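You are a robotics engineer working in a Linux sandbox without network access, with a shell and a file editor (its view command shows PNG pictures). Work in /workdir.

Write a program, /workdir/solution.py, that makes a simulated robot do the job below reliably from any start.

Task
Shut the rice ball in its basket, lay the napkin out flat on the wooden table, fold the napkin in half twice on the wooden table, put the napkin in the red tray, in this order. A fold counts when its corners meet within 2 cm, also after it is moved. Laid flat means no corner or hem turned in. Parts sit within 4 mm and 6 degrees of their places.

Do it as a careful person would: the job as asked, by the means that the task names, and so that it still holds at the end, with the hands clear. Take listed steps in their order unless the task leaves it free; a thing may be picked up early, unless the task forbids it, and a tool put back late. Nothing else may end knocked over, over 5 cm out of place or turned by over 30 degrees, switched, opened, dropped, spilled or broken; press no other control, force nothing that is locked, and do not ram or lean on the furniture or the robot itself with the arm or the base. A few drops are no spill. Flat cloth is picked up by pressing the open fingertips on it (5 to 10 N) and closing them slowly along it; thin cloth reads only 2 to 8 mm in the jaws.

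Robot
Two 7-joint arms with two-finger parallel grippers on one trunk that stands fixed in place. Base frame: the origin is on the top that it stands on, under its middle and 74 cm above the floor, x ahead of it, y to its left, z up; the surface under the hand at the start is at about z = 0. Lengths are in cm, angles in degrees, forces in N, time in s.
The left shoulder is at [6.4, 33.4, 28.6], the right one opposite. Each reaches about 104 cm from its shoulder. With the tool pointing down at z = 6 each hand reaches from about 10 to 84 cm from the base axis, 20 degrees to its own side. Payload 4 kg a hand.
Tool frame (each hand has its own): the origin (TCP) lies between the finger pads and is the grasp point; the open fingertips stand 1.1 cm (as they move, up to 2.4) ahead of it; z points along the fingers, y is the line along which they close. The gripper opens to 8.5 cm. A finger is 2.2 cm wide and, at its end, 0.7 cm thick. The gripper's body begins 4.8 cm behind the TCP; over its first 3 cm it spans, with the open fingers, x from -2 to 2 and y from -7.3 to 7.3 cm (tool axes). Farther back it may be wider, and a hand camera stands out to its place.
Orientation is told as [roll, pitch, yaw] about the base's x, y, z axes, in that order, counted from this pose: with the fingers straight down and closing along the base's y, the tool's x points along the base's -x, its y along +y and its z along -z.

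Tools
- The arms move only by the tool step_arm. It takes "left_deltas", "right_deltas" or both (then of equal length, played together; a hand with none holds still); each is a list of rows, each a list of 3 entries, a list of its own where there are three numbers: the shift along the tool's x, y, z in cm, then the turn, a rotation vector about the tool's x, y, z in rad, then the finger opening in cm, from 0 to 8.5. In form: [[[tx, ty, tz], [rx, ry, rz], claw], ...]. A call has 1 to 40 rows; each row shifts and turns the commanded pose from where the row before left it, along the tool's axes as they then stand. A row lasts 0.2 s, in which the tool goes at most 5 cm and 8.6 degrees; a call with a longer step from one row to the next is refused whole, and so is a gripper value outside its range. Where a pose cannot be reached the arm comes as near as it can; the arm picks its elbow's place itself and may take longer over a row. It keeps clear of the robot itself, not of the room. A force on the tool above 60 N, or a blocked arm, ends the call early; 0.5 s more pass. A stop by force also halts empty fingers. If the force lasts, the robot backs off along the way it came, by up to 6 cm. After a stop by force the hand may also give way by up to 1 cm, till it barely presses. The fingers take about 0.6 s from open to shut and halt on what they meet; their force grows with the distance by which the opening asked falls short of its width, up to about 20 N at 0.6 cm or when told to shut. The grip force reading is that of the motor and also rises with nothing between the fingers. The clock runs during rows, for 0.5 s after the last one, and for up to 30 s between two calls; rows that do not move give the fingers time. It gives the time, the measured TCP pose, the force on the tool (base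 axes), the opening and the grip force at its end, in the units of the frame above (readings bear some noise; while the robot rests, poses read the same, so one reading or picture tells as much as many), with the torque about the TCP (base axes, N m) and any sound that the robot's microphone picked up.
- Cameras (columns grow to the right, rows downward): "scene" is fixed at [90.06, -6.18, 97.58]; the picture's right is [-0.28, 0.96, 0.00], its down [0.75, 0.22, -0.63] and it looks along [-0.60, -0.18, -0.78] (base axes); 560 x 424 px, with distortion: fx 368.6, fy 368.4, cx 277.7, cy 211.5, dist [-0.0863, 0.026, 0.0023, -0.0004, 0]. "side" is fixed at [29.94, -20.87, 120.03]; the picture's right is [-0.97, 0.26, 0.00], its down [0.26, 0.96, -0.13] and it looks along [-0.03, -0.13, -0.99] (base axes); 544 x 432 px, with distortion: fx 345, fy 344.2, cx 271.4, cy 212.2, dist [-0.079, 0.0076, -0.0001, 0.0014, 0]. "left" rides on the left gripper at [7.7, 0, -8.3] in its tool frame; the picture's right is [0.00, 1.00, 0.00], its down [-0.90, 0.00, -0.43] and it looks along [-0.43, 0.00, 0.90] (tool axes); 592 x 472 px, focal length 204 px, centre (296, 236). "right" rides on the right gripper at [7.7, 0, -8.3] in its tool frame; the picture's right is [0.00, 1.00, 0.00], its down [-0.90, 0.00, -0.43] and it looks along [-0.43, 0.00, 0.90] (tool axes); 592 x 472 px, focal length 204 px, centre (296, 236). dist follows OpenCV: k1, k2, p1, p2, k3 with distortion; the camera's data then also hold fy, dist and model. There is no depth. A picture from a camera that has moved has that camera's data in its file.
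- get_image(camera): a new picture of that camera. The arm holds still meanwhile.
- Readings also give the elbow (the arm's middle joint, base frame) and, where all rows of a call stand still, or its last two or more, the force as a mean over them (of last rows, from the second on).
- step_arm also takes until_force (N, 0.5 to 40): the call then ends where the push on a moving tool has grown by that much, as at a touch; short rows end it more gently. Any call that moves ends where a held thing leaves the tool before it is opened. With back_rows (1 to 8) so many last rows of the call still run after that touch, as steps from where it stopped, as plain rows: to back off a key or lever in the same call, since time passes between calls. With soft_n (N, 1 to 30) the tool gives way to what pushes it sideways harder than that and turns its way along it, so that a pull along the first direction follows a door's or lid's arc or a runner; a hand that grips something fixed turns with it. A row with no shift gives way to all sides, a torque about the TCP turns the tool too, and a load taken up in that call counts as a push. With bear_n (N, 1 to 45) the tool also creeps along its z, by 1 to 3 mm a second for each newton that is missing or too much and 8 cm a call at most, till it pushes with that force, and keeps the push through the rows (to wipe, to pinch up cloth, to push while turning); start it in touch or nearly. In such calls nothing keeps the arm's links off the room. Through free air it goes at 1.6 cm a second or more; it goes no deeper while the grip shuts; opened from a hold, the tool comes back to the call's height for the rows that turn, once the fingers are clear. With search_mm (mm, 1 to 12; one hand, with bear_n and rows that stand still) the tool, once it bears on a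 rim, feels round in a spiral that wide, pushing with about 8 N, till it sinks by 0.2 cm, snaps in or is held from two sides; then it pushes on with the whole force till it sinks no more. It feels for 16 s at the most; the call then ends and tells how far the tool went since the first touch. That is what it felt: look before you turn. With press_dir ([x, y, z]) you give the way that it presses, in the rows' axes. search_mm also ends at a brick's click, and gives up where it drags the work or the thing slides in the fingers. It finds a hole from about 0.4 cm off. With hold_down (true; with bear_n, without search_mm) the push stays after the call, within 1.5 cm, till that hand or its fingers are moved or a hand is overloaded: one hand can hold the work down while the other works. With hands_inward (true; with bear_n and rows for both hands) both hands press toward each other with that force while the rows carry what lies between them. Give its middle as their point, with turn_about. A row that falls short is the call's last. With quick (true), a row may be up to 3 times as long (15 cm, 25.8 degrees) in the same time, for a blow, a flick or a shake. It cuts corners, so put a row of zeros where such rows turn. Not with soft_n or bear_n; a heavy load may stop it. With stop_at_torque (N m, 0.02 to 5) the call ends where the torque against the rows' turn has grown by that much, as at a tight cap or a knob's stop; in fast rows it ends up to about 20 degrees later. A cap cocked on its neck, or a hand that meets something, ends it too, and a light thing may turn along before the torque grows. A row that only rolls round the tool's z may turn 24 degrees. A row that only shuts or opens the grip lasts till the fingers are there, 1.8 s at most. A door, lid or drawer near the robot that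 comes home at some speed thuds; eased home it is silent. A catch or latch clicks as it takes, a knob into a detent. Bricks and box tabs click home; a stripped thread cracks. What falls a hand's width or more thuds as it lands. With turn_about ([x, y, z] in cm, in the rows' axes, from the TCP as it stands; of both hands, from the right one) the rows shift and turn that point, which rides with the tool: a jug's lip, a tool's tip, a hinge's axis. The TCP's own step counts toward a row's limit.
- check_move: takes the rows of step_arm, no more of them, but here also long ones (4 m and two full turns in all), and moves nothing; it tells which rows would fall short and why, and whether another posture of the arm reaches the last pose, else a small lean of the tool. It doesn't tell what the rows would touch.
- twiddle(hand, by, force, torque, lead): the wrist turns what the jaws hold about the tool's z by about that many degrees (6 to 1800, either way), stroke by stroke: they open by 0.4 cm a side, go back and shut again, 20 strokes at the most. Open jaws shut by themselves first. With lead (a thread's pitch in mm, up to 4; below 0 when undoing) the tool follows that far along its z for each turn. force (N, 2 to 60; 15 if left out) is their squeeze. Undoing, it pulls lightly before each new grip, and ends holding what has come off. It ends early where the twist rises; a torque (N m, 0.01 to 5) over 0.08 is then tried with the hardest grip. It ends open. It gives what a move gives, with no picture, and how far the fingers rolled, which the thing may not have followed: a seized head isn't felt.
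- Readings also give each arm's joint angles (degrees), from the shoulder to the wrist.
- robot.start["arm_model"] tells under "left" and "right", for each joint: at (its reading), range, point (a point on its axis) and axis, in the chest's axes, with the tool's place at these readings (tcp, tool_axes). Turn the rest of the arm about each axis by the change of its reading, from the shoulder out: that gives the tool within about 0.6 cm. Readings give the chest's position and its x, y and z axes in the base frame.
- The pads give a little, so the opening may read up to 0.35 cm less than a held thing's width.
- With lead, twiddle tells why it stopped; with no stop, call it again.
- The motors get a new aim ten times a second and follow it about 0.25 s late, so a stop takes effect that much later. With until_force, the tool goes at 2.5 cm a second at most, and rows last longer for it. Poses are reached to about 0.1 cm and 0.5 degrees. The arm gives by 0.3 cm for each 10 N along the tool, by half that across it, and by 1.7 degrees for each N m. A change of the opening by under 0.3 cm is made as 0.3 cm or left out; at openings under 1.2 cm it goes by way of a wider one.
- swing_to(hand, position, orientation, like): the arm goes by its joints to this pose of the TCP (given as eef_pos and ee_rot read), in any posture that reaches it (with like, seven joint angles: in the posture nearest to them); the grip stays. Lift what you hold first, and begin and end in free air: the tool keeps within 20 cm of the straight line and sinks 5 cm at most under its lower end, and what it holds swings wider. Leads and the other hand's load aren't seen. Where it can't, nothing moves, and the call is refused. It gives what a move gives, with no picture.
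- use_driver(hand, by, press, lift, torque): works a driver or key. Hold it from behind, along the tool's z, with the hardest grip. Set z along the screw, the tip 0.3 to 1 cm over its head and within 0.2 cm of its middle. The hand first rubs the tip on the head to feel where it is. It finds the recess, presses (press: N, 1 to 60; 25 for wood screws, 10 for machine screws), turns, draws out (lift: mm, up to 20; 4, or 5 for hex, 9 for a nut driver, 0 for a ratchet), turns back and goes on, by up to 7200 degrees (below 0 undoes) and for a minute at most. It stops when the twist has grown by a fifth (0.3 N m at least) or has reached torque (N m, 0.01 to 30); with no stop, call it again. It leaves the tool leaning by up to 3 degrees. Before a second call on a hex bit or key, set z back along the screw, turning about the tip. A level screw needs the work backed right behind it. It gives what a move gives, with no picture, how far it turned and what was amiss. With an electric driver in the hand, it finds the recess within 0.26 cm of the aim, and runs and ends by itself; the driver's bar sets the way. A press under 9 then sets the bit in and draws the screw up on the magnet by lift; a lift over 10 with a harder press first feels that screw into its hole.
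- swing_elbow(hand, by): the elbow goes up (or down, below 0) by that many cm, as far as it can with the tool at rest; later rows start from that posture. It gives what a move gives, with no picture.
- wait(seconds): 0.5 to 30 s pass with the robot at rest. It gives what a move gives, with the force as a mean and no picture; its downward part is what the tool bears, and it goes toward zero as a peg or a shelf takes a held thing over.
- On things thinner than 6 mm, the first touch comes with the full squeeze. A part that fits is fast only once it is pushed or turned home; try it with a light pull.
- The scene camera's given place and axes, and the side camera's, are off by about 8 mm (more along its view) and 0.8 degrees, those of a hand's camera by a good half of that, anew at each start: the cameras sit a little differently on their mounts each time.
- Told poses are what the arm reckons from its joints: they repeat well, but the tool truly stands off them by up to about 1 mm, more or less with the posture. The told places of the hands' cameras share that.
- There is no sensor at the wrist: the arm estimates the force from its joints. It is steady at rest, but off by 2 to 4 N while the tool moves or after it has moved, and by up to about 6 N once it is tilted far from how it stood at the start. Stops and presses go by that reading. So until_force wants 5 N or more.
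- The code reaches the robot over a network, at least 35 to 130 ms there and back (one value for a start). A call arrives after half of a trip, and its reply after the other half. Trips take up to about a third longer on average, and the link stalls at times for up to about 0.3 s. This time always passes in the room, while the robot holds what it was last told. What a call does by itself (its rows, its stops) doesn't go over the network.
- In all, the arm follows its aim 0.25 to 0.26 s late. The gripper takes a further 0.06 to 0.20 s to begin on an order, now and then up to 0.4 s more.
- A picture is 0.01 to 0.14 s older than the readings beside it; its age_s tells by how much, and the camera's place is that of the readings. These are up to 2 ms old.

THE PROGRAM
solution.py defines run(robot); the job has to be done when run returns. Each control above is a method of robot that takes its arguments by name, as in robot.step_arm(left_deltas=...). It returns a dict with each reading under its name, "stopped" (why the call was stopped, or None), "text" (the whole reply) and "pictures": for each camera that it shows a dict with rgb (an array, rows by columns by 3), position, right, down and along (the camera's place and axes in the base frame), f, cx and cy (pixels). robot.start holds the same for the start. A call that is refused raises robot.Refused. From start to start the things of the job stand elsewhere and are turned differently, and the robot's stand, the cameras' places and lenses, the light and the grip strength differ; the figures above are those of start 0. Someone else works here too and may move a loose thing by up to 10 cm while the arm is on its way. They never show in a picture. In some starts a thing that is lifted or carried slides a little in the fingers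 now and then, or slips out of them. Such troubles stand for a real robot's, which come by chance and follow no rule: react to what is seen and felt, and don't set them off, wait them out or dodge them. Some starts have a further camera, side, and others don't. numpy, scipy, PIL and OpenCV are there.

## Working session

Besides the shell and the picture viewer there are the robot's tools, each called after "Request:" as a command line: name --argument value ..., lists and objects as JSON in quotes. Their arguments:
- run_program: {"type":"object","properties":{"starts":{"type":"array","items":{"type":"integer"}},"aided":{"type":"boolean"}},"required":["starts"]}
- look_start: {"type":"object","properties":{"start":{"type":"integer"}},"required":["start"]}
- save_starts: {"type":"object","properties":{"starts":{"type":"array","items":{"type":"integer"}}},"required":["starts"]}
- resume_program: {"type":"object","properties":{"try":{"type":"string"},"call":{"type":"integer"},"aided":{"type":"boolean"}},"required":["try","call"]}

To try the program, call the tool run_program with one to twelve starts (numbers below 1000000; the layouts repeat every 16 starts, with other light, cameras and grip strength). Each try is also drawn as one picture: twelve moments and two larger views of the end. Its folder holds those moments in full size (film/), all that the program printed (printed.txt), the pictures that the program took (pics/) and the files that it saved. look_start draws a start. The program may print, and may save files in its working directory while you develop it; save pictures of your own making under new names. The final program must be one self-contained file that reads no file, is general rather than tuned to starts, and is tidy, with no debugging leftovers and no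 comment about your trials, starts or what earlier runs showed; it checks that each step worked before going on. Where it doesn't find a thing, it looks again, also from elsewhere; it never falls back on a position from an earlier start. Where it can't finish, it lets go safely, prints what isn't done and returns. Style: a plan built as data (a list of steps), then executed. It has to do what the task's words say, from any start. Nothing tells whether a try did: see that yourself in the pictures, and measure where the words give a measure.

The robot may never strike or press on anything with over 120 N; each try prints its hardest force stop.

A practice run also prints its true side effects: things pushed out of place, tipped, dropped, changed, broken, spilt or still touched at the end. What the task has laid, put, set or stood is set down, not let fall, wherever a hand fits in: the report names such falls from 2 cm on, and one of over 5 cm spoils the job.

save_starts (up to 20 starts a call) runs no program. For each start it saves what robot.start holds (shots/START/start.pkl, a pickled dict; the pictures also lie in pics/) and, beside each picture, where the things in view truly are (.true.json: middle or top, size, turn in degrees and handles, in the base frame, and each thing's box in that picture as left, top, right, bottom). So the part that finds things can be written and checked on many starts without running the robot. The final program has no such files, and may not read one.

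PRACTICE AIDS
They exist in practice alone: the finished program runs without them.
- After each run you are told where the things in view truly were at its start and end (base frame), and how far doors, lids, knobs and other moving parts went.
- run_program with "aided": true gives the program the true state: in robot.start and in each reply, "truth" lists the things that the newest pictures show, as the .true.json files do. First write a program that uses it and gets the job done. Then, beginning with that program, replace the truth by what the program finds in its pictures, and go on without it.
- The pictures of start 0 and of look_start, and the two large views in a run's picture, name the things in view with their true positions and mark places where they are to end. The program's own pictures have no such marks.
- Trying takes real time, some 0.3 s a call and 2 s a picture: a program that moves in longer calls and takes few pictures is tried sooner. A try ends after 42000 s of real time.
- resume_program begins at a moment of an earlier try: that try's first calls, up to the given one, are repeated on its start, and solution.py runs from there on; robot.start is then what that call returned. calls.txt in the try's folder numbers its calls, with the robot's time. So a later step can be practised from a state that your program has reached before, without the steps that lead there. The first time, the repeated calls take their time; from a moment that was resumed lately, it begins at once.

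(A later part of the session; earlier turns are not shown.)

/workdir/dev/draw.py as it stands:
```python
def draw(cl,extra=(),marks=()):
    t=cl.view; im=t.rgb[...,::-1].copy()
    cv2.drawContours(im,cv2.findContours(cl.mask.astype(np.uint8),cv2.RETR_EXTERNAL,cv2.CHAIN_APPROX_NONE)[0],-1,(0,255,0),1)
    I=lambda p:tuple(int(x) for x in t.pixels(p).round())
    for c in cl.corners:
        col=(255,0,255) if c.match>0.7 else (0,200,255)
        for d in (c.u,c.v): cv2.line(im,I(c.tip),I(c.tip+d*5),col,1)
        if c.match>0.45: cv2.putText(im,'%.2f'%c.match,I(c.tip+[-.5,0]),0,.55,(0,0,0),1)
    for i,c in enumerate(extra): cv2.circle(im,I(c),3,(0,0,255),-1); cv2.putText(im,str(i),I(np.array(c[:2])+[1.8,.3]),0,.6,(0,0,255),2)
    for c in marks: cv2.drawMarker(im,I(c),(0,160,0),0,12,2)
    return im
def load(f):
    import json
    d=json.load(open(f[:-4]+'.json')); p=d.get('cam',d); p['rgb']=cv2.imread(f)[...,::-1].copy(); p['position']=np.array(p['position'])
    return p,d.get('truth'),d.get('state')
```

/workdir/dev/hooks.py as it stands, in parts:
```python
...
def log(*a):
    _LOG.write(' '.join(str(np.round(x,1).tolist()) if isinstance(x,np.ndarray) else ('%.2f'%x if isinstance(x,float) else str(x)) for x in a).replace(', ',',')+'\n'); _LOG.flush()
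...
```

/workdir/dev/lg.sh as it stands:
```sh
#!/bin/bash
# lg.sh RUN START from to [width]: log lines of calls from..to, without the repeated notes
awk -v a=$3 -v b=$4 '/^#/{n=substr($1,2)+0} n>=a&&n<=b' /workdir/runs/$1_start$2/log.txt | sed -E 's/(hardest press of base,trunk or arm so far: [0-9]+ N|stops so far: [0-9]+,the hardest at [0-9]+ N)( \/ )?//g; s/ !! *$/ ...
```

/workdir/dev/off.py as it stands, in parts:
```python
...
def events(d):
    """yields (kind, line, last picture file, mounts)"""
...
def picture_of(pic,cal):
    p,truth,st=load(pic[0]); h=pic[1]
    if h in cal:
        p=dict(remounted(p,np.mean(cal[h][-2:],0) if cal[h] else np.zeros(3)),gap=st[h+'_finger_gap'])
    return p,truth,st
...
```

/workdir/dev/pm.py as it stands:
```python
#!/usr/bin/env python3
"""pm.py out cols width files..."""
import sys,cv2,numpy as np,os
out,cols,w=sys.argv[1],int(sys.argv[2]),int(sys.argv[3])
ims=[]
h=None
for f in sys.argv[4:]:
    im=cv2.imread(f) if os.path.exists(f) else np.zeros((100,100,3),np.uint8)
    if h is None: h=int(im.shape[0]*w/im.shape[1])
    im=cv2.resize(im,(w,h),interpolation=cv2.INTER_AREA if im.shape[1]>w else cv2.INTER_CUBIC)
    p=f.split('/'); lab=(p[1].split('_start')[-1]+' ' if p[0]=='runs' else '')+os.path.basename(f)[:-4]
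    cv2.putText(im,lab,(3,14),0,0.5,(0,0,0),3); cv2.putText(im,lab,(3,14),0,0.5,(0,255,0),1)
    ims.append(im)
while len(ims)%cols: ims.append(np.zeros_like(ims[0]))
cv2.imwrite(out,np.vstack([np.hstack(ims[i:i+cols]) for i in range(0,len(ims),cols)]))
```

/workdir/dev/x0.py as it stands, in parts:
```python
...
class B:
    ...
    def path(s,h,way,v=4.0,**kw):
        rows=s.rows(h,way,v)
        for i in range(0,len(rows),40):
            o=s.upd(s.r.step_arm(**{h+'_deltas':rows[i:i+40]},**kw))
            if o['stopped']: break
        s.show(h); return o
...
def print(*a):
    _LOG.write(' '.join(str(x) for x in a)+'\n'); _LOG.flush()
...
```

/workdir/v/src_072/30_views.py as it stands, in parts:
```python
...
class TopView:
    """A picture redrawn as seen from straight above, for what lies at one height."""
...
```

Request:
run_program --starts '[172,173,174,175,176,177,178,179,180,181,182,183]' --aided true

```text
start 172: the program ran to its end; ended at 640 s after 295 calls; force stops 0; side effects: none; picture: runs/072_start172/film.png
truly, at the start (base frame, cm): rice basket middle [50.2, -47.3, 4.0], turned -20.0 degrees; sticky rice ball middle [38.7, -60.2, 2.9], turned 66.0 degrees; woven lid middle [41.2, -76.9, 3.6], turned 2.0 degrees; napkin middle [16.6, -79.9, 1.7], its own corners [[21.2, -77.9, 0.1], [23.6, -87.3, 1.8], [14.1, -89.0, 0.1], [4.7, -68.6, 0.4]], 31% lying open; wooden table top [16.5, -22.5, 0.0], turned -90.0 degrees; rice tray top [38.4, 3.4, 0.4], turned 89.0 degrees; red tray middle [38.4, 3.4, 1.0], turned 89.0 degrees
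truly, at the end (base frame, cm): rice basket middle [50.6, -49.2, 4.0], turned -16.0 degrees; sticky rice ball middle [51.1, -48.9, 5.6], turned 61.0 degrees; woven lid middle [50.6, -49.3, 7.6], turned 3.0 degrees; napkin middle [37.0, -17.3, 0.1], its own corners [[20.2, -8.7, 1.6], [54.7, -9.1, 0.7], [54.5, -9.3, 0.1], [19.9, -8.3, 1.1]], 50% lying open; wooden table top [16.5, -22.5, 0.0], turned -90.0 degrees; rice tray top [38.3, 3.5, 0.4], turned 89.0 degrees; red tray middle [38.3, 3.5, 1.0], turned 89.0 degrees; rice board middle [46.2, -66.9, 0.5], turned 96.0 degrees
Not done (no try is left): fold the napkin in half again; check both folds; turn the napkin's open side to the front; slide that side over the table's edge; bring the tray; put the napkin in the tray; slide the tray back.

start 173: the program ran to its end; ended at 93 s after 63 calls; force stops 0; side effects: rice lid on the floor; picture: runs/072_start173/film.png
truly, at the start (base frame, cm): rice basket middle [44.1, -49.5, 4.0], turned 44.0 degrees; sticky rice ball middle [35.6, -70.7, 2.2], turned 14.0 degrees; woven lid middle [48.5, -80.7, 3.7], turned -70.0 degrees; napkin middle [17.0, -73.2, 1.7], its own corners [[20.6, -71.5, 0.1], [27.1, -75.1, 1.2], [15.2, -84.8, 0.1], [4.3, -62.5, 0.1]], 33% lying open; wooden table top [16.5, -22.5, 0.0], turned -90.0 degrees; rice tray top [35.5, 1.9, 0.4], turned 100.0 degrees; red tray middle [35.5, 1.9, 1.0], turned 100.0 degrees; rice board middle [45.5, -70.0, 0.5], turned 90.0 degrees
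truly, at the end (base frame, cm): rice basket middle [44.1, -49.5, 4.0], turned 44.0 degrees; sticky rice ball middle [44.1, -49.5, 5.6], turned 12.0 degrees; woven lid middle [164.1, -137.4, -71.0], turned 62.0 degrees; napkin middle [17.0, -73.2, 1.7], its own corners [[20.6, -71.5, 0.1], [27.1, -75.1, 1.2], [15.2, -84.8, 0.1], [4.3, -62.5, 0.1]], 33% lying open; wooden table top [16.5, -22.5, 0.0], turned -90.0 degrees; rice tray top [35.5, 1.9, 0.4], turned 100.0 degrees; red tray middle [35.5, 1.9, 1.0], turned 100.0 degrees; rice board middle [45.4, -69.9, 0.5], turned 90.0 degrees
Not done (the lid is not to be seen): put the lid on the basket; see that the tray is empty; slide the tray aside; lay the napkin out flat; fold the napkin in half; slide the napkin's end over the table's edge; fold the napkin in half again; check both folds; turn the napkin's open side to the front; slide that side over the table's edge; bring the tray; put the napkin in the tray; slide the tray back.

start 174: the program ran to its end; ended at 706 s after 342 calls; force stops 0; side effects: none; picture: runs/072_start174/film.png
truly, at the start (base frame, cm): rice basket middle [44.6, -47.0, 4.0], turned -78.0 degrees; sticky rice ball middle [39.0, -59.2, 2.2], turned 13.0 degrees; woven lid middle [41.7, -77.0, 3.8], turned -23.0 degrees; napkin middle [15.9, -76.6, 1.7], its own corners [[21.6, -75.3, 0.9], [22.4, -84.8, 1.0], [11.9, -87.3, 0.1], [10.2, -61.2, 0.1]], 34% lying open; wooden table top [16.5, -22.5, 0.0], turned -90.0 degrees; rice tray top [36.5, 2.0, 0.4], turned 79.0 degrees; red tray middle [36.5, 2.0, 1.0], turned 79.0 degrees; rice board middle [47.3, -70.3, 0.5], turned 86.0 degrees
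truly, at the end (base frame, cm): rice basket middle [44.6, -47.0, 4.0], turned -78.0 degrees; sticky rice ball middle [44.6, -46.9, 5.6], turned 11.0 degrees; woven lid middle [44.6, -47.0, 7.6], turned -23.0 degrees; napkin middle [37.6, 1.8, 0.9], its own corners [[46.6, 9.5, 0.7], [45.2, 6.8, 0.9], [47.0, 8.8, 1.2], [46.7, 9.1, 1.0]], 25% lying open; wooden table top [16.5, -22.5, 0.0], turned -90.0 degrees; rice tray top [36.2, 2.0, 0.4], turned 79.0 degrees; red tray middle [36.2, 2.0, 1.0], turned 79.0 degrees; rice board middle [47.3, -70.3, 0.5], turned 86.0 degrees
Done.

start 175: the program ran to its end; ended at 504 s after 252 calls; force stops 0; side effects: none; picture: runs/072_start175/film.png
truly, at the start (base frame, cm): rice basket middle [50.4, -50.7, 4.0], turned 79.0 degrees; sticky rice ball middle [34.5, -63.5, 3.2], turned -32.0 degrees; woven lid middle [35.6, -81.6, 3.6], turned -128.0 degrees; napkin middle [12.5, -75.2, 1.7], its own corners [[17.6, -72.9, 0.1], [19.6, -83.6, 1.8], [6.5, -83.6, 0.1], [2.1, -63.6, 0.2]], 32% lying open; wooden table top [16.5, -22.5, 0.0], turned -90.0 degrees; rice tray top [38.1, 1.3, 0.4], turned 91.0 degrees; red tray middle [38.1, 1.3, 1.0], turned 91.0 degrees; salad leaflet middle [11.1, -119.0, 13.3], turned 90.0 degrees
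truly, at the end (base frame, cm): rice basket middle [50.4, -50.7, 4.0], turned 80.0 degrees; sticky rice ball middle [50.6, -50.7, 5.6], turned -34.0 degrees; woven lid middle [50.3, -50.6, 7.6], turned -130.0 degrees; napkin middle [39.5, 2.0, 0.9], its own corners [[46.9, 11.0, 0.5], [46.9, 10.8, 0.6], [46.8, 11.2, 0.7], [46.6, 10.3, 0.5]], 24% lying open; wooden table top [16.5, -22.5, 0.0], turned -90.0 degrees; rice tray top [37.9, 1.4, 0.4], turned 90.0 degrees; red tray middle [37.9, 1.4, 1.0], turned 90.0 degrees; rice board middle [41.1, -71.1, 0.5], turned 103.0 degrees
Done.

start 176: the program ran to its end; ended at 615 s after 295 calls; force stops 0; side effects: none; picture: runs/072_start176/film.png
truly, at the start (base frame, cm): rice basket middle [42.8, -52.2, 4.0], turned 108.0 degrees; sticky rice ball middle [53.8, -67.6, 2.8], turned 100.0 degrees; woven lid middle [36.8, -77.9, 3.7], turned -43.0 degrees; napkin middle [16.2, -72.6, 1.8], its own corners [[19.8, -67.7, 0.1], [25.5, -76.9, 1.8], [16.2, -82.4, 0.1], [0.8, -65.4, 0.2]], 35% lying open; wooden table top [16.5, -22.5, 0.0], turned -90.0 degrees; rice tray top [35.7, 5.5, 0.4], turned 95.0 degrees; red tray middle [35.7, 5.5, 1.0], turned 95.0 degrees
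truly, at the end (base frame, cm): rice basket middle [42.5, -52.3, 4.0], turned 108.0 degrees; sticky rice ball middle [41.6, -52.3, 5.6], turned 100.0 degrees; woven lid middle [42.5, -52.3, 7.6], turned -16.0 degrees; napkin middle [36.4, 5.4, 0.7], its own corners [[43.8, 14.9, 1.0], [43.6, 15.0, 0.9], [43.5, 15.2, 0.8], [43.6, 15.0, 0.7]], 25% lying open; wooden table top [16.5, -22.5, 0.0], turned -90.0 degrees; rice tray top [35.3, 5.7, 0.4], turned 95.0 degrees; red tray middle [35.3, 5.7, 1.0], turned 95.0 degrees
Done.

start 177: the program ran to its end; ended at 994 s after 538 calls; force stops 0; side effects: none; picture: runs/072_start177/film.png
truly, at the start (base frame, cm): rice basket middle [45.5, -45.8, 4.0], turned -148.0 degrees; sticky rice ball middle [55.3, -66.9, 2.2], turned -6.0 degrees; woven lid middle [43.1, -77.4, 3.6], turned -57.0 degrees; napkin middle [18.8, -71.6, 1.8], its own corners [[21.5, -67.8, 0.1], [28.6, -72.0, 2.2], [21.7, -83.9, 0.1], [6.1, -66.1, 0.1]], 37% lying open; wooden table top [16.5, -17.5, 0.0], turned -90.0 degrees; rice tray top [38.3, 9.1, 0.4], turned 78.0 degrees; rice board middle [47.2, -65.7, 0.5], turned 82.0 degrees; red tray middle [38.3, 9.1, 1.0], turned 78.0 degrees
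truly, at the end (base frame, cm): rice basket middle [45.6, -45.8, 4.0], turned -148.0 degrees; sticky rice ball middle [45.4, -45.8, 5.6], turned -5.0 degrees; woven lid middle [45.7, -45.8, 7.6], turned -59.0 degrees; napkin middle [35.1, -11.3, 0.6], its own corners [[20.4, 3.2, 1.2], [48.8, -5.3, 3.5], [52.0, -26.9, 0.2], [17.7, -24.2, 0.1]], 62% lying open; wooden table top [16.5, -17.5, 0.0], turned -90.0 degrees; rice tray top [38.3, 9.1, 0.4], turned 78.0 degrees; red tray middle [38.3, 9.1, 1.0], turned 78.0 degrees; rice board middle [47.2, -65.7, 0.5], turned 82.0 degrees
Not done (dev: enough layings): lay the napkin out flat; fold the napkin in half; slide the napkin's end over the table's edge; fold the napkin in half again; check both folds; turn the napkin's open side to the front; slide that side over the table's edge; bring the tray; put the napkin in the tray; slide the tray back.

start 178: the program ran to its end; ended at 921 s after 414 calls; force stops 0; side effects: none; picture: runs/072_start178/film.png
truly, at the start (base frame, cm): rice basket middle [43.6, -55.7, 4.0], turned 107.0 degrees; sticky rice ball middle [36.9, -66.2, 2.2], turned 1.0 degrees; woven lid middle [37.5, -85.1, 3.6], turned 150.0 degrees; napkin middle [15.5, -86.2, 1.7], its own corners [[20.6, -82.9, 0.1], [25.5, -90.4, 0.8], [16.0, -95.5, 0.1], [3.2, -81.4, 0.1]], 33% lying open; wooden table top [16.5, -27.5, 0.0], turned -90.0 degrees; rice tray top [37.8, -6.6, 0.4], turned 113.0 degrees; red tray middle [37.8, -6.6, 1.0], turned 113.0 degrees
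truly, at the end (base frame, cm): rice basket middle [43.6, -55.8, 4.0], turned 107.0 degrees; sticky rice ball middle [43.8, -55.6, 5.6], turned 3.0 degrees; woven lid middle [43.6, -55.9, 7.6], turned 149.0 degrees; napkin middle [39.2, -6.4, 0.7], its own corners [[42.6, 4.9, 1.0], [42.3, 3.2, 1.9], [43.3, 4.2, 1.1], [43.4, 4.5, 1.3]], 26% lying open; wooden table top [16.5, -27.5, 0.0], turned -90.0 degrees; rice tray top [37.9, -6.8, 0.4], turned 113.0 degrees; red tray middle [37.9, -6.8, 1.0], turned 113.0 degrees
Done.

start 179: the program ran to its end; ended at 486 s after 234 calls; force stops 0; side effects: none; picture: runs/072_start179/film.png
truly, at the start (base frame, cm): rice basket middle [45.6, -49.8, 4.0], turned -93.0 degrees; sticky rice ball middle [44.6, -64.0, 3.2], turned -109.0 degrees; woven lid middle [38.7, -77.8, 3.9], turned 124.0 degrees; napkin middle [20.2, -77.7, 1.7], its own corners [[24.9, -76.5, 0.1], [29.3, -81.7, 1.8], [21.9, -93.3, 0.1], [5.9, -72.1, 0.1]], 34% lying open; wooden table top [16.5, -22.5, 0.0], turned -90.0 degrees; rice tray top [35.6, 5.2, 0.4], turned 79.0 degrees; rice board middle [41.5, -69.5, 0.5], turned 90.0 degrees; red tray middle [35.6, 5.2, 1.0], turned 79.0 degrees
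truly, at the end (base frame, cm): rice basket middle [45.5, -49.7, 4.0], turned -93.0 degrees; sticky rice ball middle [45.6, -49.4, 5.6], turned -110.0 degrees; woven lid middle [45.4, -49.7, 7.6], turned 122.0 degrees; napkin middle [37.1, 6.3, 0.8], its own corners [[46.5, 12.1, 0.5], [46.8, 13.0, 0.5], [46.7, 12.9, 0.6], [45.5, 12.9, 0.5]], 25% lying open; wooden table top [16.5, -22.5, 0.0], turned -90.0 degrees; rice tray top [35.3, 5.7, 0.4], turned 79.0 degrees; red tray middle [35.3, 5.7, 1.0], turned 79.0 degrees; rice board middle [41.5, -69.5, 0.5], turned 90.0 degrees
Done.

start 180: the program ran to its end; ended at 1225 s after 603 calls; force stops 0; side effects: none; picture: runs/072_start180/film.png
truly, at the start (base frame, cm): rice basket middle [45.1, -48.1, 4.0], turned -150.0 degrees; sticky rice ball middle [50.7, -67.6, 3.2], turned 161.0 degrees; woven lid middle [36.2, -75.2, 3.6], turned -65.0 degrees; napkin middle [14.9, -74.9, 1.8], its own corners [[19.9, -73.4, 0.1], [23.1, -81.4, 1.1], [11.8, -81.0, 0.1], [7.8, -62.1, 0.1]], 28% lying open; wooden table top [16.5, -22.5, 0.0], turned -90.0 degrees; rice tray top [36.0, -0.3, 0.4], turned 78.0 degrees; red tray middle [36.0, -0.3, 1.0], turned 78.0 degrees; rice board middle [46.0, -71.7, 0.5], turned 74.0 degrees
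truly, at the end (base frame, cm): rice basket middle [45.2, -48.1, 4.0], turned -150.0 degrees; sticky rice ball middle [45.0, -48.1, 5.6], turned 160.0 degrees; woven lid middle [45.2, -48.2, 7.6], turned -65.0 degrees; napkin middle [33.7, -18.0, 1.1], its own corners [[18.4, -31.1, 0.1], [51.3, -26.4, 1.4], [46.6, -12.2, 1.3], [18.4, -9.2, 0.1]], 49% lying open; wooden table top [16.5, -22.5, 0.0], turned -90.0 degrees; rice tray top [36.0, -0.2, 0.4], turned 79.0 degrees; red tray middle [36.0, -0.2, 1.0], turned 79.0 degrees; rice board middle [46.0, -71.7, 0.5], turned 74.0 degrees
Not done (dev: enough layings): lay the napkin out flat; fold the napkin in half; slide the napkin's end over the table's edge; fold the napkin in half again; check both folds; turn the napkin's open side to the front; slide that side over the table's edge; bring the tray; put the napkin in the tray; slide the tray back.

start 181: the program ran to its end; ended at 897 s after 464 calls; force stops 0; side effects: none; picture: runs/072_start181/film.png
truly, at the start (base frame, cm): rice basket middle [50.1, -52.0, 4.0], turned 79.0 degrees; sticky rice ball middle [44.7, -42.6, 2.2], turned 94.0 degrees; woven lid middle [44.7, -75.7, 4.0], turned -74.0 degrees; napkin middle [19.8, -77.2, 1.8], its own corners [[23.5, -72.8, 0.1], [30.3, -80.8, 1.0], [21.9, -85.2, 0.1], [5.3, -68.8, 0.1]], 34% lying open; wooden table top [16.5, -22.5, 0.0], turned -90.0 degrees; rice tray top [33.1, 2.3, 0.4], turned 67.0 degrees; red tray middle [33.1, 2.3, 1.0], turned 67.0 degrees; rice board middle [43.1, -69.9, 0.5], turned 85.0 degrees
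truly, at the end (base frame, cm): rice basket middle [50.2, -52.0, 4.0], turned 79.0 degrees; sticky rice ball middle [50.2, -52.1, 5.6], turned 95.0 degrees; woven lid middle [50.2, -52.0, 7.6], turned -74.0 degrees; napkin middle [33.9, -16.5, 0.8], its own corners [[17.9, -28.4, 0.1], [51.6, -23.6, 1.6], [43.6, -5.6, 1.1], [18.9, -5.9, 0.7]], 51% lying open; wooden table top [16.5, -22.5, 0.0], turned -90.0 degrees; rice tray top [33.1, 2.0, 0.4], turned 67.0 degrees; red tray middle [33.1, 2.0, 1.0], turned 67.0 degrees; rice board middle [43.1, -70.0, 0.5], turned 85.0 degrees
Not done (dev: enough layings): lay the napkin out flat; fold the napkin in half; slide the napkin's end over the table's edge; fold the napkin in half again; check both folds; turn the napkin's open side to the front; slide that side over the table's edge; bring the tray; put the napkin in the tray; slide the tray back.

start 182: the program ran to its end; ended at 1021 s after 493 calls; force stops 0; side effects: none; picture: runs/072_start182/film.png
truly, at the start (base frame, cm): rice basket middle [46.8, -57.5, 4.0], turned 9.0 degrees; sticky rice ball middle [45.7, -91.1, 2.7], turned 2.0 degrees; woven lid middle [34.7, -87.6, 3.5], turned 172.0 degrees; napkin middle [17.7, -86.9, 1.8], its own corners [[21.8, -85.5, 0.1], [27.7, -91.3, 1.3], [16.7, -94.3, 0.1], [7.3, -73.9, 0.1]], 34% lying open; wooden table top [16.5, -27.5, 0.0], turned -90.0 degrees; rice tray top [37.0, -2.8, 0.4], turned 107.0 degrees; red tray middle [37.0, -2.8, 1.0], turned 107.0 degrees
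truly, at the end (base frame, cm): rice basket middle [46.8, -57.5, 4.0], turned 9.0 degrees; sticky rice ball middle [46.5, -56.8, 5.6], turned -4.0 degrees; woven lid middle [46.8, -57.5, 7.6], turned 173.0 degrees; napkin middle [37.1, -3.0, 0.7], its own corners [[42.3, 7.9, 0.5], [42.5, 7.8, 0.5], [41.9, 7.7, 0.9], [42.1, 7.5, 1.4]], 26% lying open; wooden table top [16.5, -27.5, 0.0], turned -90.0 degrees; rice tray top [36.5, -3.1, 0.4], turned 107.0 degrees; red tray middle [36.5, -3.1, 1.0], turned 107.0 degrees
Done.

start 183: the program ran to its end; ended at 738 s after 365 calls; force stops 0; side effects: none; picture: runs/072_start183/film.png
truly, at the start (base frame, cm): rice basket middle [46.9, -50.3, 4.0], turned -159.0 degrees; sticky rice ball middle [43.5, -64.8, 3.2], turned -84.0 degrees; woven lid middle [37.4, -82.7, 3.6], turned 156.0 degrees; napkin middle [11.8, -75.6, 1.5], its own corners [[15.7, -74.7, 0.1], [19.5, -83.1, 0.9], [7.5, -87.1, 0.1], [5.0, -62.4, 0.1]], 31% lying open; wooden table top [16.5, -22.5, 0.0], turned -90.0 degrees; rice tray top [33.0, 5.8, 0.4], turned 71.0 degrees; red tray middle [33.0, 5.8, 1.0], turned 71.0 degrees
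truly, at the end (base frame, cm): rice basket middle [46.9, -50.3, 4.0], turned -159.0 degrees; sticky rice ball middle [47.0, -50.2, 5.6], turned -91.0 degrees; woven lid middle [46.9, -50.2, 7.6], turned 161.0 degrees; napkin middle [33.8, 5.7, 0.8], its own corners [[43.9, 10.9, 1.3], [44.3, 11.3, 0.5], [43.9, 11.7, 0.5], [44.0, 10.4, 1.3]], 26% lying open; wooden table top [16.5, -22.5, 0.0], turned -90.0 degrees; rice tray top [32.6, 5.7, 0.4], turned 71.0 degrees; red tray middle [32.6, 5.7, 1.0], turned 71.0 degrees; rice board middle [44.2, -73.2, 0.5], turned 76.0 degrees
Done.
```

```bash
cd /workdir && for d in runs/072_start*; do echo -n "${d##*start}: "; grep -E "^STEP" $d/log.txt | awk '{printf "%s%s@%s ", substr($2,1,9), ($3=="True"?"+":"-"), $NF}' | sed 's/look_abou+@[0-9]* //; s/clear_tra+@[0-9]* //g; s/make_room+@[0-9]* //g; s/lay_out/L/g'; echo; done
```

```text
172: put_ball_+@44 shut_bask+@59 L-@142 L+@176 fold_once+@198 slide_to_+@221 fold_agai-@234 slide_to_+@234 fold_agai-@246 slide_to_+@246 fold_agai-@258 slide_to_+@258 fold_agai-@270 slide_to_+@270 fold_agai-@282 
173: put_ball_+@42 shut_bask-@51 
174: put_ball_+@42 shut_bask+@57 L-@120 L-@151 L-@196 L+@231 fold_once+@251 slide_to_+@258 fold_agai+@273 check_fol+@277 turn_squa+@284 square_to+@295 bring_tra+@306 put_in_tr+@327 return_tr+@341 
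175: put_ball_+@43 shut_bask-@52 shut_bask+@69 L+@144 fold_once+@164 slide_to_+@171 fold_agai+@186 check_fol+@190 turn_squa+@197 square_to+@208 bring_tra+@219 put_in_tr+@239 return_tr+@251 
176: put_ball_+@44 shut_bask-@56 shut_bask+@73 L-@132 L-@150 L+@184 fold_once+@204 slide_to_+@211 fold_agai+@226 check_fol+@228 turn_squa+@235 square_to+@246 bring_tra+@259 put_in_tr+@280 return_tr+@294 
177: put_ball_+@42 shut_bask+@57 L-@105 L-@143 L-@181 L-@215 L-@244 L-@281 L-@312 L-@344 L-@373 L-@405 L-@434 L-@463 L-@497 L-@526 
178: put_ball_+@41 shut_bask+@56 L-@116 L-@133 L-@162 L+@187 fold_once+@209 slide_to_+@223 fold_agai+@238 check_fol+@240 turn_squa-@249 L+@304 fold_once+@326 slide_to_+@333 fold_agai+@348 check_fol+@350 turn_squa+@357 square_to+@368 bring_tra+@381 put_in_tr+@401 return_tr+@413 
179: put_ball_+@42 shut_bask+@58 L+@121 fold_once+@143 slide_to_+@150 fold_agai+@165 check_fol+@167 turn_squa+@174 square_to+@185 bring_tra+@198 put_in_tr+@219 return_tr+@233 
180: put_ball_+@42 shut_bask+@58 L+@127 fold_once+@149 slide_to_+@156 fold_agai+@171 check_fol-@175 L-@231 L-@271 L-@288 L-@322 L-@340 L-@357 L-@374 L-@415 L-@453 L-@471 L-@526 L-@555 L-@590 
181: put_ball_+@38 shut_bask+@57 L-@104 L-@119 L-@149 L-@187 L-@210 L-@225 L-@243 L-@260 L-@291 L-@328 L-@362 L-@391 L-@423 L-@452 
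182: put_ball_+@42 shut_bask+@57 L+@122 fold_once+@144 slide_to_+@151 fold_agai+@166 check_fol-@170 L+@227 fold_once+@249 slide_to_+@256 fold_agai+@271 check_fol+@273 turn_squa+@280 square_to-@292 L-@353 L+@382 fold_once+@404 slide_to_+@411 fold_agai+@426 check_fol+@428 turn_squa+@435 square_to+@446 bring_tra+@459 put_in_tr+@480 return_tr+@492 
183: put_ball_+@42 shut_bask+@57 L-@111 L+@133 fold_once+@155 slide_to_+@164 fold_agai+@179 check_fol+@183 turn_squa-@192 L+@254 fold_once+@274 slide_to_+@281 fold_agai+@296 check_fol+@298 turn_squa+@305 square_to+@316 bring_tra+@329 put_in_tr+@350 return_tr+@364 
```

```bash
cd /workdir && dev/lg.sh 072 173 28 52 230
```

```text
#28 t=41.4 wait 
   SQ 5.56 5.62 0.00
#29 t=42.8 R [35.7,-70.6,4.6] [0,0,90] g5.54/0 F[2,0,0] el[26,-53,60] j7=-28 !! stopped in row 2 (right hand): the held thing left the tool
#30 t=43.9 wait 
   SQ 5.25 5.30 2.70
#31 t=45.0 R [35.7,-70.6,4.6] [0,0,90] g5.19/7 F[2,0,1] el[26,-53,60] j7=-28 
#32 t=46.1 wait 
   SQ 4.94 5.19 7.20
   GRIP 4.94 5.19 7.20
#33 t=47.8 R [35.7,-70.6,15.5] [0,0,90] g5.19/7 F[0,0,-4] el[22,-49,64] j7=-31 
#34 t=50.2 R [44.2,-42.2,18.8] [0,0,90] g5.19/7 F[-1,-1,-1] el[20,-35,68] j7=-72 
#35 pic right
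   SEEN basket [0.9,1.2]
#36 t=51.9 R [44.1,-49.4,15.4] [0,0,90] g5.19/7 F[0,2,-1] el[23,-39,67] j7=-61 
#37 t=55.0 R [44.1,-49.4,10.1] [0,0,90] g5.19/7 F[0,2,0] el[26,-40,65] j7=-60 
   IN z 10.06 None 7.20
#38 t=56.2 R [44.2,-49.4,10.1] [0,0,90] g5.58/0 F[-1,1,-1] el[26,-40,65] j7=-60 
#39 t=57.7 R [44.1,-49.3,15.5] [0,0,90] g5.58/0 F[-1,0,-1] el[23,-38,67] j7=-61 
#40 t=58.6 R [44.1,-49.3,15.5] [0,0,90] g7.57/0 F[-1,0,-2] el[23,-38,67] j7=-61 
#41 t=60.0 R [44.2,-41.7,18.7] [0,0,90] g7.57/0 F[0,-1,-2] el[20,-35,68] j7=-73 
#42 pic right
   SEEN basket [0.5,1.3]
STEP put_ball_in_basket True t=60 call 42
#43 t=62.5 R [49.0,-73.2,17.6] [0,0,90] g7.57/0 F[0,1,-1] el[29,-51,59] j7=-41 
#44 pic right
   SEEN lid [3.3,-2.5]
   LID share 0.03 [48.5,-80.7,3.7] 9
#45 t=64.2 R [48.7,-80.9,14.9] [0,0,90] g5.07/0 F[-1,0,0] el[30,-57,54] j7=-37 
#46 pic right
#47 t=68.0 R [48.9,-81.0,7.1] [0,0,90] g5.07/0 F[-1,1,3] el[31,-58,51] j7=-36 
#48 t=69.6 R [49.0,-81.1,7.4] [0,0,90] g2.18/26 F[1,-1,8] el[31,-58,51] j7=-36 
#49 t=71.2 R [48.7,-80.9,17.3] [0,0,90] g0.00/21 F[-1,1,0] el[30,-57,54] j7=-37 !! stopped in row 6 (right hand): the held thing left the tool
#50 t=72.5 R [48.7,-80.9,17.3] [0,0,90] g5.03/0 F[-1,1,0] el[30,-57,54] j7=-37 !! heard: thud,thud,thud
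#51 t=73.8 R [48.6,-80.8,24.4] [0,0,90] g5.03/0 F[-1,-1,0] el[29,-56,55] j7=-37 
STEP shut_basket False t=74 call 51
#52 t=75.4 R [48.9,-73.3,17.7] [0,0,90] g5.03/0 F[-1,0,0] el[29,-51,59] j7=-41 
```

```bash
cd /workdir && dev/lg.sh 072 175 44 53 200 | grep -v " pic "; echo; dev/lg.sh 072 176 46 57 200 | grep -v " pic "; echo; for r in runs/06[5-9]_start* runs/07*_start*; do grep -H "left the tool" $r/log.txt 2>/dev/null | grep -v "g5\.[0-9]*/\|g4\.[0-9]*/" | sed -E 's/runs.//; s/.log.txt//; s/F\[.*!!//; s/stopped in //; s/the held thing left the tool.*//' | cut -c1-130; done
```

```text
#44 t=64.1 R [28.6,-78.3,17.9] [0,0,155] g7.57/0 F[0,0,0] el[15,-54,64] j7=36 
   SEEN lid [-3.0,-0.7]
   LID share 0.21 [35.6,-81.6,3.6] 7
#46 t=66.0 R [35.4,-81.7,14.9] [0,0,130] g5.04/0 F[0,0,-1] el[21,-57,59] j7=10 
#48 t=69.8 R [35.3,-81.7,7.4] [0,0,130] g5.04/0 F[1,0,1] el[22,-60,57] j7=11 
#49 t=71.4 R [35.3,-81.7,7.5] [0,0,130] g2.21/25 F[1,0,2] el[22,-60,57] j7=11 
#50 t=72.9 R [35.4,-81.6,16.2] [0,0,130] g0.00/19 F[0,0,0] el[21,-57,60] j7=10 !! stopped in row 5 (right hand): the held thing left the tool
#51 t=74.3 R [35.4,-81.6,16.3] [0,0,130] g4.97/0 F[0,0,0] el[21,-57,60] j7=10 
#52 t=75.7 R [35.4,-81.6,23.3] [0,0,130] g4.97/0 F[0,0,1] el[20,-55,62] j7=10 
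STEP shut_basket False t=76 call 52
#53 t=77.1 R [30.4,-75.7,17.7] [0,0,130] g4.97/0 F[0,0,0] el[17,-52,64] j7=12 

   SEEN lid [-2.8,0.6]
   LID share 0.03 [36.8,-77.9,3.7] 10
#47 t=67.4 R [36.6,-77.8,15.0] [0,0,175] g5.03/0 F[0,0,-1] el[15,-59,60] j7=38 
#49 t=71.5 R [36.6,-77.8,7.0] [0,0,175] g5.03/1 F[1,0,3] el[17,-62,57] j7=36 
#50 t=73.6 R [36.7,-78.0,7.4] [1,0,175] g2.18/29 F[-1,1,8] el[17,-62,57] j7=36 
#51 t=75.3 R [36.4,-77.8,17.5] [-1,0,175] g2.18/30 F[1,-1,-2] el[15,-59,61] j7=39 
#52 t=77.1 R [35.3,-57.1,18.5] [0,0,175] g0.00/24 F[1,-1,0] el[12,-46,68] j7=22 !! heard: thud / stopped in row 6 (right hand): the held thing left the tool
   SEEN basket [2.2,-2.0]
#54 t=79.0 R [42.8,-52.5,15.9] [0,0,175] g0.00/24 F[0,0,0] el[18,-48,66] j7=8 
#55 t=80.4 R [42.7,-52.6,15.9] [0,0,175] g5.03/0 F[0,0,0] el[18,-48,66] j7=8 
#56 t=81.8 R [42.7,-52.5,23.0] [0,0,175] g5.03/0 F[1,0,-1] el[16,-45,68] j7=12 
STEP shut_basket False t=82 call 56
#57 t=84.8 R [28.9,-77.2,17.7] [0,0,175] g5.03/0 F[0,0,0] el[10,-56,63] j7=45 

069_start146:#47 t=70.2 step_ R [38.6,-66.9,18.2] [0,0,120] g0.00/21  heard: thud / row 6 (right hand): 
072_start173:#49 t=71.2 step_ R [48.7,-80.9,17.3] [0,0,90] g0.00/21  row 6 (right hand): 
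072_start175:#50 t=72.9 step_ R [35.4,-81.6,16.2] [0,0,130] g0.00/19  row 5 (right hand): 
072_start176:#52 t=77.1 step_ R [35.3,-57.1,18.5] [0,0,175] g0.00/24  heard: thud / row 6 (right hand): 
072_start180:#462 t=960.8 step_ L [45.6,3.6,14.8] [0,0,-145] g0.20/40  row 6 (right hand): 
```

```bash
cd /workdir && dev/lg.sh 072 172 198 236 215 | grep -v " pic \|MISS\|swing"
```

```text
   MARK edge -4.36
   SIDES [35.5,35.5] [17.4,17.9] fill 1.020
STEP fold_once True t=370 call 198
   SIDES [35.5,35.5] [17.4,17.9] fill 1.020
   MARK shift 4.91 [49.7,-2.0] [49.6,-20.0]
#199 t=374.1 R [42.0,-18.7,4.9] [0,0,180] g2.01/0 F[1,0,-1] el[29,-27,63] j7=-28 
#201 t=379.1 L [22.1,-18.6,4.9] [0,0,180] g2.01/0 F[-2,-1,-2] el[16,4,57] j7=-72 
#202 t=380.3 L [22.1,-18.7,2.9] [0,0,180] g2.01/0 F[0,-1,-1] el[16,3,56] j7=-72 R [42.1,-18.7,2.8] [0,0,180] g2.01/0 F[0,1,-1] el[30,-26,62] j7=-29 
#203 t=382.1 L [22.2,-18.7,2.5] [0,0,180] g2.01/1 F[-1,0,5] el[16,3,56] j7=-72 R [42.2,-18.8,2.6] [0,0,180] g2.05/0 F[0,0,3] el[31,-26,62] j7=-29 
#204 t=384.3 L [26.9,-18.8,2.5] [0,0,180] g2.01/1 F[-3,0,4] el[19,3,55] j7=-68 R [47.6,-18.7,2.6] [0,0,-180] g2.05/0 F[-4,0,5] el[33,-26,60] j7=-25 
#205 t=385.8 L [26.9,-18.7,8.3] [0,0,180] g2.01/0 F[-1,0,-3] el[18,5,58] j7=-68 R [47.7,-18.8,8.4] [0,0,180] g2.05/0 F[0,1,0] el[29,-28,63] j7=-24 
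#206 t=389.4 L [36.9,27.0,24.1] [0,0,-180] g2.01/0 F[-1,-1,-2] el[10,32,70] j7=-9 R [37.1,-18.3,23.3] [0,3,-90] g2.05/0 F[0,-2,-2] el[14,-35,70] j7=60 
   MARK edge -5.26
   SIDES [32.8,32.4] [17.3,17.8] fill 1.015
   MARK shift -0.47 [54.2,-1.7] [54.7,-19.7]
#208 t=393.1 L [27.2,-18.9,4.6] [0,0,-180] g2.01/0 F[-1,-1,0] el[19,4,56] j7=-68 R [47.2,-18.7,4.9] [0,0,-180] g2.05/0 F[-1,-1,0] el[31,-27,62] j7=-25 
#209 t=394.3 L [27.3,-18.9,2.9] [0,0,-180] g2.01/0 F[-1,-2,-1] el[19,3,55] j7=-68 R [47.1,-18.6,2.9] [0,0,180] g2.01/0 F[1,0,-1] el[32,-26,61] j7=-26 
#210 t=396.1 L [27.3,-19.0,2.5] [0,0,-180] g2.01/1 F[-2,-1,3] el[19,3,55] j7=-68 R [47.2,-18.6,2.6] [0,0,180] g2.01/0 F[-1,0,3] el[33,-26,60] j7=-26 
#211 t=397.3 L [26.5,-19.0,2.5] [0,0,-180] g2.01/0 F[2,-1,3] el[19,3,55] j7=-69 R [46.7,-18.6,2.6] [0,0,180] g2.01/0 F[-2,0,2] el[32,-26,60] j7=-26 
#212 t=398.6 L [26.1,-18.9,8.3] [0,0,-180] g2.01/0 F[-1,0,-3] el[18,5,58] j7=-69 R [46.8,-18.6,8.4] [0,0,180] g2.05/0 F[0,-1,-2] el[29,-27,63] j7=-25 
#213 t=402.1 L [36.9,27.0,24.0] [0,0,-180] g2.01/0 F[0,-2,-3] el[10,32,70] j7=-9 R [36.2,-18.4,23.2] [0,3,-90] g2.05/0 F[-1,0,-2] el[13,-35,70] j7=61 
   MARK edge -6.31
   SIDES [32.4,32.4] [17.1,17.8] fill 1.022
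   MARK shift -1.02 [53.7,-2.1] [53.8,-20.1]
#215 t=405.8 L [26.3,-18.7,4.7] [0,0,180] g2.01/0 F[-1,-2,-2] el[18,4,56] j7=-69 R [46.2,-18.9,4.9] [0,0,180] g2.05/0 F[0,0,-1] el[31,-27,62] j7=-25 
#216 t=407.2 L [26.3,-18.7,2.9] [0,0,180] g2.01/0 F[-2,0,-3] el[19,3,55] j7=-69 R [46.3,-18.8,2.9] [0,0,180] g2.01/0 F[0,0,-2] el[32,-26,61] j7=-25 
#217 t=409.0 L [26.4,-18.8,2.5] [0,0,180] g2.01/0 F[-1,0,3] el[19,3,55] j7=-69 R [46.3,-18.8,2.6] [0,0,180] g2.05/0 F[-1,0,3] el[32,-26,61] j7=-25 
#218 t=410.4 L [24.9,-18.8,2.5] [0,0,180] g2.01/0 F[2,0,2] el[18,3,55] j7=-70 R [45.3,-18.8,2.6] [0,0,180] g2.05/1 F[0,0,0] el[32,-26,61] j7=-25 
#219 t=411.7 L [24.6,-18.8,8.3] [0,0,180] g2.01/0 F[-2,0,-3] el[17,5,58] j7=-70 R [45.3,-18.8,8.4] [0,0,180] g2.05/0 F[0,-1,-2] el[28,-27,64] j7=-24 
#220 t=415.2 L [37.0,27.1,24.0] [0,0,-180] g2.01/0 F[-1,-2,-2] el[10,32,70] j7=-9 R [35.2,-18.5,23.2] [0,3,-90] g2.05/0 F[1,-2,-2] el[12,-34,70] j7=61 
   MARK edge -6.26
   SIDES [32.4,32.1] [17.3,17.8] fill 1.024
   MARK shift -0.00 [52.7,-2.2] [52.9,-20.2]
STEP slide_to_edge True t=415 call 221
#223 t=426.6 R [53.0,-24.5,10.3] [60,0,12] g6.04/0 F[5,0,-3] el[40,-45,50] j7=-122 
#225 t=434.5 L [53.0,2.1,10.2] [-60,0,-12] g6.01/0 F[1,-2,-1] el[41,30,52] j7=-127 
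   ST slid 35.3/35.3 (-17.4 -0.2|1.6) (17.6 0.2|0.6) (17.4 -0.2|0.1) (-17.7 0.1|1.0) o0.51 t1.6
   MARK abs [[17.8,-2.8,1.6],[52.8,-2.3,0.6],[52.6,-2.7,0.1],[17.5,-2.4,1.0]]
#228 t=441.4 L [53.0,2.2,4.0] [-60,0,-12] g6.01/0 F[1,-1,3] el[43,24,46] j7=-118 R [53.1,-24.6,4.0] [60,0,12] g6.04/0 F[3,1,0] el[44,-39,45] j7=-112 !! stopped in row 6 (right hand): the force on the tool changed by
   ST down 35.3/35.3 (-17.4 -0.2|1.6) (17.6 0.2|0.6) (17.4 -0.2|0.1) (-17.7 0.1|1.0) o0.51 t1.6
   MARK rel down l c1 [-0.7,0.7,3.1] l c2 [-0.6,0.9,3.7]
#229 t=442.7 L [53.0,2.1,4.3] [-60,0,-12] g6.01/0 F[1,-1,0] el[43,24,47] j7=-118 R [53.0,-24.5,4.4] [60,0,12] g6.04/0 F[5,1,-4] el[44,-40,45] j7=-111 
#230 t=445.7 L [53.0,7.1,14.6] [-60,0,-12] g6.01/0 F[1,-2,-1] el[39,27,54] j7=-124 R [53.1,-29.5,14.6] [60,0,12] g6.04/0 F[4,0,-3] el[40,-42,51] j7=-118 
   ST free 35.3/35.3 (-17.4 -0.2|1.6) (17.6 0.2|0.6) (17.4 -0.2|0.1) (-17.7 0.1|1.0) o0.51 t1.6
   MARK abs [[17.8,-2.8,1.6],[52.8,-2.3,0.6],[52.6,-2.7,0.1],[17.5,-2.4,1.0]]
#231 t=448.9 L [37.0,27.0,24.1] [0,0,-51] g6.01/0 F[-1,-1,-2] el[10,30,70] j7=-135 
#233 t=459.8 R [33.7,-18.5,23.3] [0,3,-90] g6.04/0 F[1,-2,-3] el[10,-32,70] j7=66 
   MARK edge -6.26
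STEP fold_again False t=460 call 234
   SIDES [32.2,32.4] [17.2,17.7] fill 1.027
   MARK shift -0.28 [53.0,-2.3] [52.8,-20.2]
STEP slide_to_edge True t=460 call 234
#236 t=471.0 R [53.0,-24.5,10.3] [60,0,12] g6.04/0 F[4,0,-2] el[40,-45,50] j7=-122 
```

```bash
cd /workdir && grep -h "TABLE\|MARK edge" runs/072_start172/log.txt | head -4; for d in runs/072_start*; do echo -n "${d##*start}: "; grep -h "TABLE\|MARK edge" $d/log.txt | sed 's/ *TABLE/T/; s/ *MARK edge//' | head -8| tr '\n' ' '; echo; done; sed -n 25,75p src/32_things_view.py; ls runs/072_start172/p0[01]*.png; python3 dev/pm.py v/a.png 2 592 $(ls runs/072_start172/p01*_left.png | tail -1) runs/072_start172/p198_right.png
```

```text
   TABLE None
   TABLE [-3.9,0.5]
   MARK edge -4.36
   MARK edge -5.26
172: T None T [-3.9,0.5]  -4.36  -5.26  -6.31  -6.26  -6.26  -6.26 
173: T [0.0,0.1] 
174: T [0.2,-0.1]  -0.15  -0.20  -0.05  -0.05  0.00 
175: T [-0.2,0.5]  -0.45  -0.30  -0.30  -0.20  -0.20 
176: T [-0.0,0.4]  -0.10  -0.05  -0.00  0.05  0.05 
177: T [-0.5,0.1] 
178: T [-0.2,-0.1]  -0.40  -0.30  -0.25  -0.40  -0.30  -0.20  -0.15 
179: T [-0.3,0.7]  0.08  0.08  0.03  0.08  0.08 
180: T [0.4,0.3]  -0.10  -0.10 
181: T [-0.3,-0.1] 
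182: T [-0.4,-0.1]  -0.36  -0.26  -0.41  -0.26  -0.21  -0.11  -0.36 
183: T [-0.1,-0.1]  -0.01  0.09  -0.01  0.09  0.09  0.19  0.14 

class Table(namedtuple("Table", "front left")):
    """The x of the table's front edge and the y of its left end."""

    @property
    def right(self):
        return self.left - TABLE_LENGTH

    def holds(self, places, margin=0.0):
        x, y = places[..., 0], places[..., 1]
        return (x < self.front + margin) & (y < self.left + margin) & (y > self.right - margin)

    def wood(self, picture):
        """Warmth, redness and light of the bare top in a picture."""
        view = TopView(picture, picture["position"], 30.0, 0.0, 0.5)
        top = view.seen & self.holds(view.grid) & (view.warmth > 0.2) & (view.redness < 0.5)
        if not top.any():
            raise Failed("the table is not in view")
        return [np.median(layer[top]) for layer in (view.warmth, view.redness, view.light)]


def find_table(picture):
    """The table's edges, seen from above its front left part."""
    view = TopView(picture, picture["position"], 50.0, 0.0, 0.25)
    ahead, across = np.moveaxis(view.grid - picture["position"][:2], -1, 0)
    under = (abs(ahead + 3.0) < 12.0) & (abs(across) < 30.0) & (view.redness < 0.5)
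    warmth, light = np.percentile(view.warmth[under], 60), np.median(view.light[under])
    wood = view.seen & (view.warmth > warmth - 0.2) & (view.light > 0.55 * light)
    top = filled_part(view.morph(view.morph(wood, cv2.MORPH_OPEN, 0.5), cv2.MORPH_CLOSE, 1.0), under)
    fronts = np.where(top, view.grid[..., 0], -1e3).max(0)[abs(across[0] + 4.0) < 20.0]
    ends = np.where(top, view.grid[..., 1], -1e3).max(1)[abs(ahead[:, 0] + 2.0) < 9.0]
    edges = np.array([np.median(fronts), np.median(ends)])
    steady = min(np.mean(abs(fronts - edges[0]) < 1.0), np.mean(abs(ends - edges[1]) < 1.0)) > 0.5
    return Table(*(edges - (0.15, 0.6))) if steady and abs(edges - picture["position"][:2]).max() < 42.0 else None


def front_edge(picture, table, ys):
    """The x of the table's front edge, from a picture that shows it bare at these y."""
    xs = table.front + np.arange(-1.5, 1.5, 0.05)
    points = np.stack([*np.meshgrid(xs, ys), np.zeros((len(ys), len(xs)))], -1)
    colours = np.log(sample(picture["rgb"].astype(np.float32), project(picture, points)) + 20.0)
    change = np.linalg.norm(gaussian_filter1d(np.median(colours, axis=0), 3.0, axis=0, order=1), axis=1)
    return float(xs[change.argmax()])


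def find_tray(picture, table, centre, half):
    view = TopView(picture, centre, half, TRAY_RIM, 0.15)
    red = view.seen & table.holds(view.grid, 6.0) & (view.redness > table.wood(picture)[1] + 0.4)
    red = filled_part(view.morph(red, cv2.MORPH_CLOSE, 0.6), red)
    if red.sum() < 100:
        return None
runs/072_start172/p002_left.png
runs/072_start172/p004_left.png
runs/072_start172/p006_right.png
runs/072_start172/p008_right.png
runs/072_start172/p011_left.png
runs/072_start172/p013_left.png
runs/072_start172/p015_right.png
runs/072_start172/p017_right.png
runs/072_start172/p019_right.png
```

View /workdir/v/a.png

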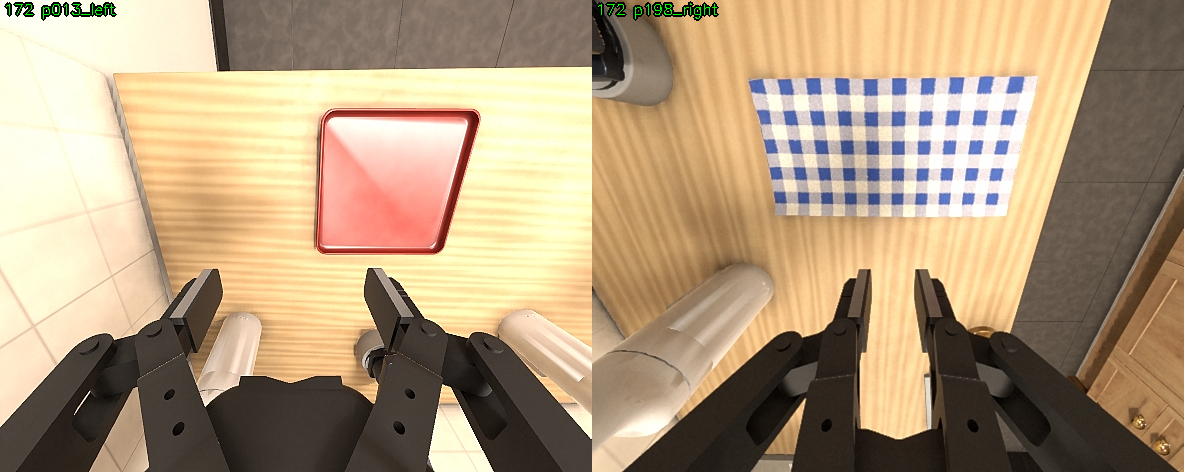

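```bash
cd /workdir && cat > dev/t27.py <<'EOF'
exec(open('/workdir/dev/off.py').read())
import pickle
S=[]
for d in sorted(glob.glob('runs/0[4-7]*_start*')):
    if not os.path.exists(d+'/log.txt'): continue
    for l,pic,cal in events(d):
        if l.startswith('   TABLE') and pic and os.path.exists(pic[0]):
            p,T,st=picture_of(pic,cal)
            if 'wooden table' in T: S.append((d[5:8]+'/'+d.split('start')[1],p,np.array(T['wooden table']['top'][:2])+[39.85,69.5]))
pickle.dump(S,open('v/tables.pkl','wb')); print(len(S))
R=[]
for n,p,(f,l) in S:
    v=TopView(p,p['position'],50.,0.,.25); x,y=np.moveaxis(v.grid,-1,0); c=p['position']
    under=(abs(x-c[0]+3)<12)&(abs(y-c[1])<30)&(v.redness<.5); w0=np.percentile(v.warmth[under],60); l0=np.median(v.light[under])
    wood=v.seen&(x<f-1)&(x>f-7)&(abs(y-c[1]+4)<20)&(v.redness<.3); floor=v.seen&(x>f+1)&(x<f+6)&(abs(y-c[1]+4)<20); wall=v.seen&(y>l+1.5)&(y<l+6)&(abs(x-c[0]+2)<9); wl=v.seen&(y<l-1)&(y>l-6)&(abs(x-c[0]+2)<9)
    R.append([w0,l0,np.percentile(v.warmth[wood],5),np.median(v.warmth[floor]),np.median(v.light[floor])/l0,np.percentile(v.light[wood],5)/l0,np.percentile(v.warmth[wl],5),np.median(v.warmth[wall]),np.median(v.light[wall])/l0])
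R=np.array(R); np.set_printoptions(precision=2,suppress=True,linewidth=150)
print('w0 l0 wood5 floorw floorl woodl5 woodleft5 wallw walll'); print(np.percentile(R,[0,5,50,95,100],axis=0))
for i in np.argsort(R[:,2]-R[:,0])[:5]: print(S[i][0],R[i])
print(); 
for i in np.argsort(-R[:,4])[:5]: print(S[i][0],R[i])
EOF
python3 dev/t27.py
```

```text
74
w0 l0 wood5 floorw floorl woodl5 woodleft5 wallw walll
[[  0.37 133.04   0.07   0.05   0.41   0.92   0.39   0.11   0.91]
 [  0.41 135.84   0.16   0.08   0.45   0.95   0.42   0.14   0.93]
 [  0.52 159.91   0.37   0.2    0.51   1.01   0.53   0.23   1.06]
 [  0.61 204.42   0.5    0.29   0.55   1.05   0.61   0.3    1.26]
 [  0.68 221.84   0.52   0.38   0.58   1.08   0.69   0.43   1.33]]
072/172 [  0.49 213.43   0.07   0.24   0.55   0.98   0.48   0.25   1.04]
044/121 [  0.55 169.17   0.2    0.24   0.47   0.98   0.56   0.27   1.16]
072/172 [  0.5  209.52   0.15   0.24   0.58   1.02   0.42   0.24   1.1 ]
072/177 [  0.45 211.8    0.1    0.16   0.46   0.92   0.48   0.2    0.92]
044/122 [  0.52 182.05   0.2    0.21   0.54   1.02   0.53   0.24   1.08]

072/172 [  0.5  209.52   0.15   0.24   0.58   1.02   0.42   0.24   1.1 ]
069/148 [  0.47 151.18   0.34   0.13   0.57   1.08   0.46   0.2    1.11]
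072/183 [  0.45 153.36   0.36   0.13   0.56   1.04   0.47   0.17   1.1 ]
069/151 [  0.52 190.73   0.31   0.23   0.55   1.05   0.55   0.26   1.07]
069/147 [  0.42 166.96   0.3    0.12   0.55   1.06   0.43   0.16   1.05]
```

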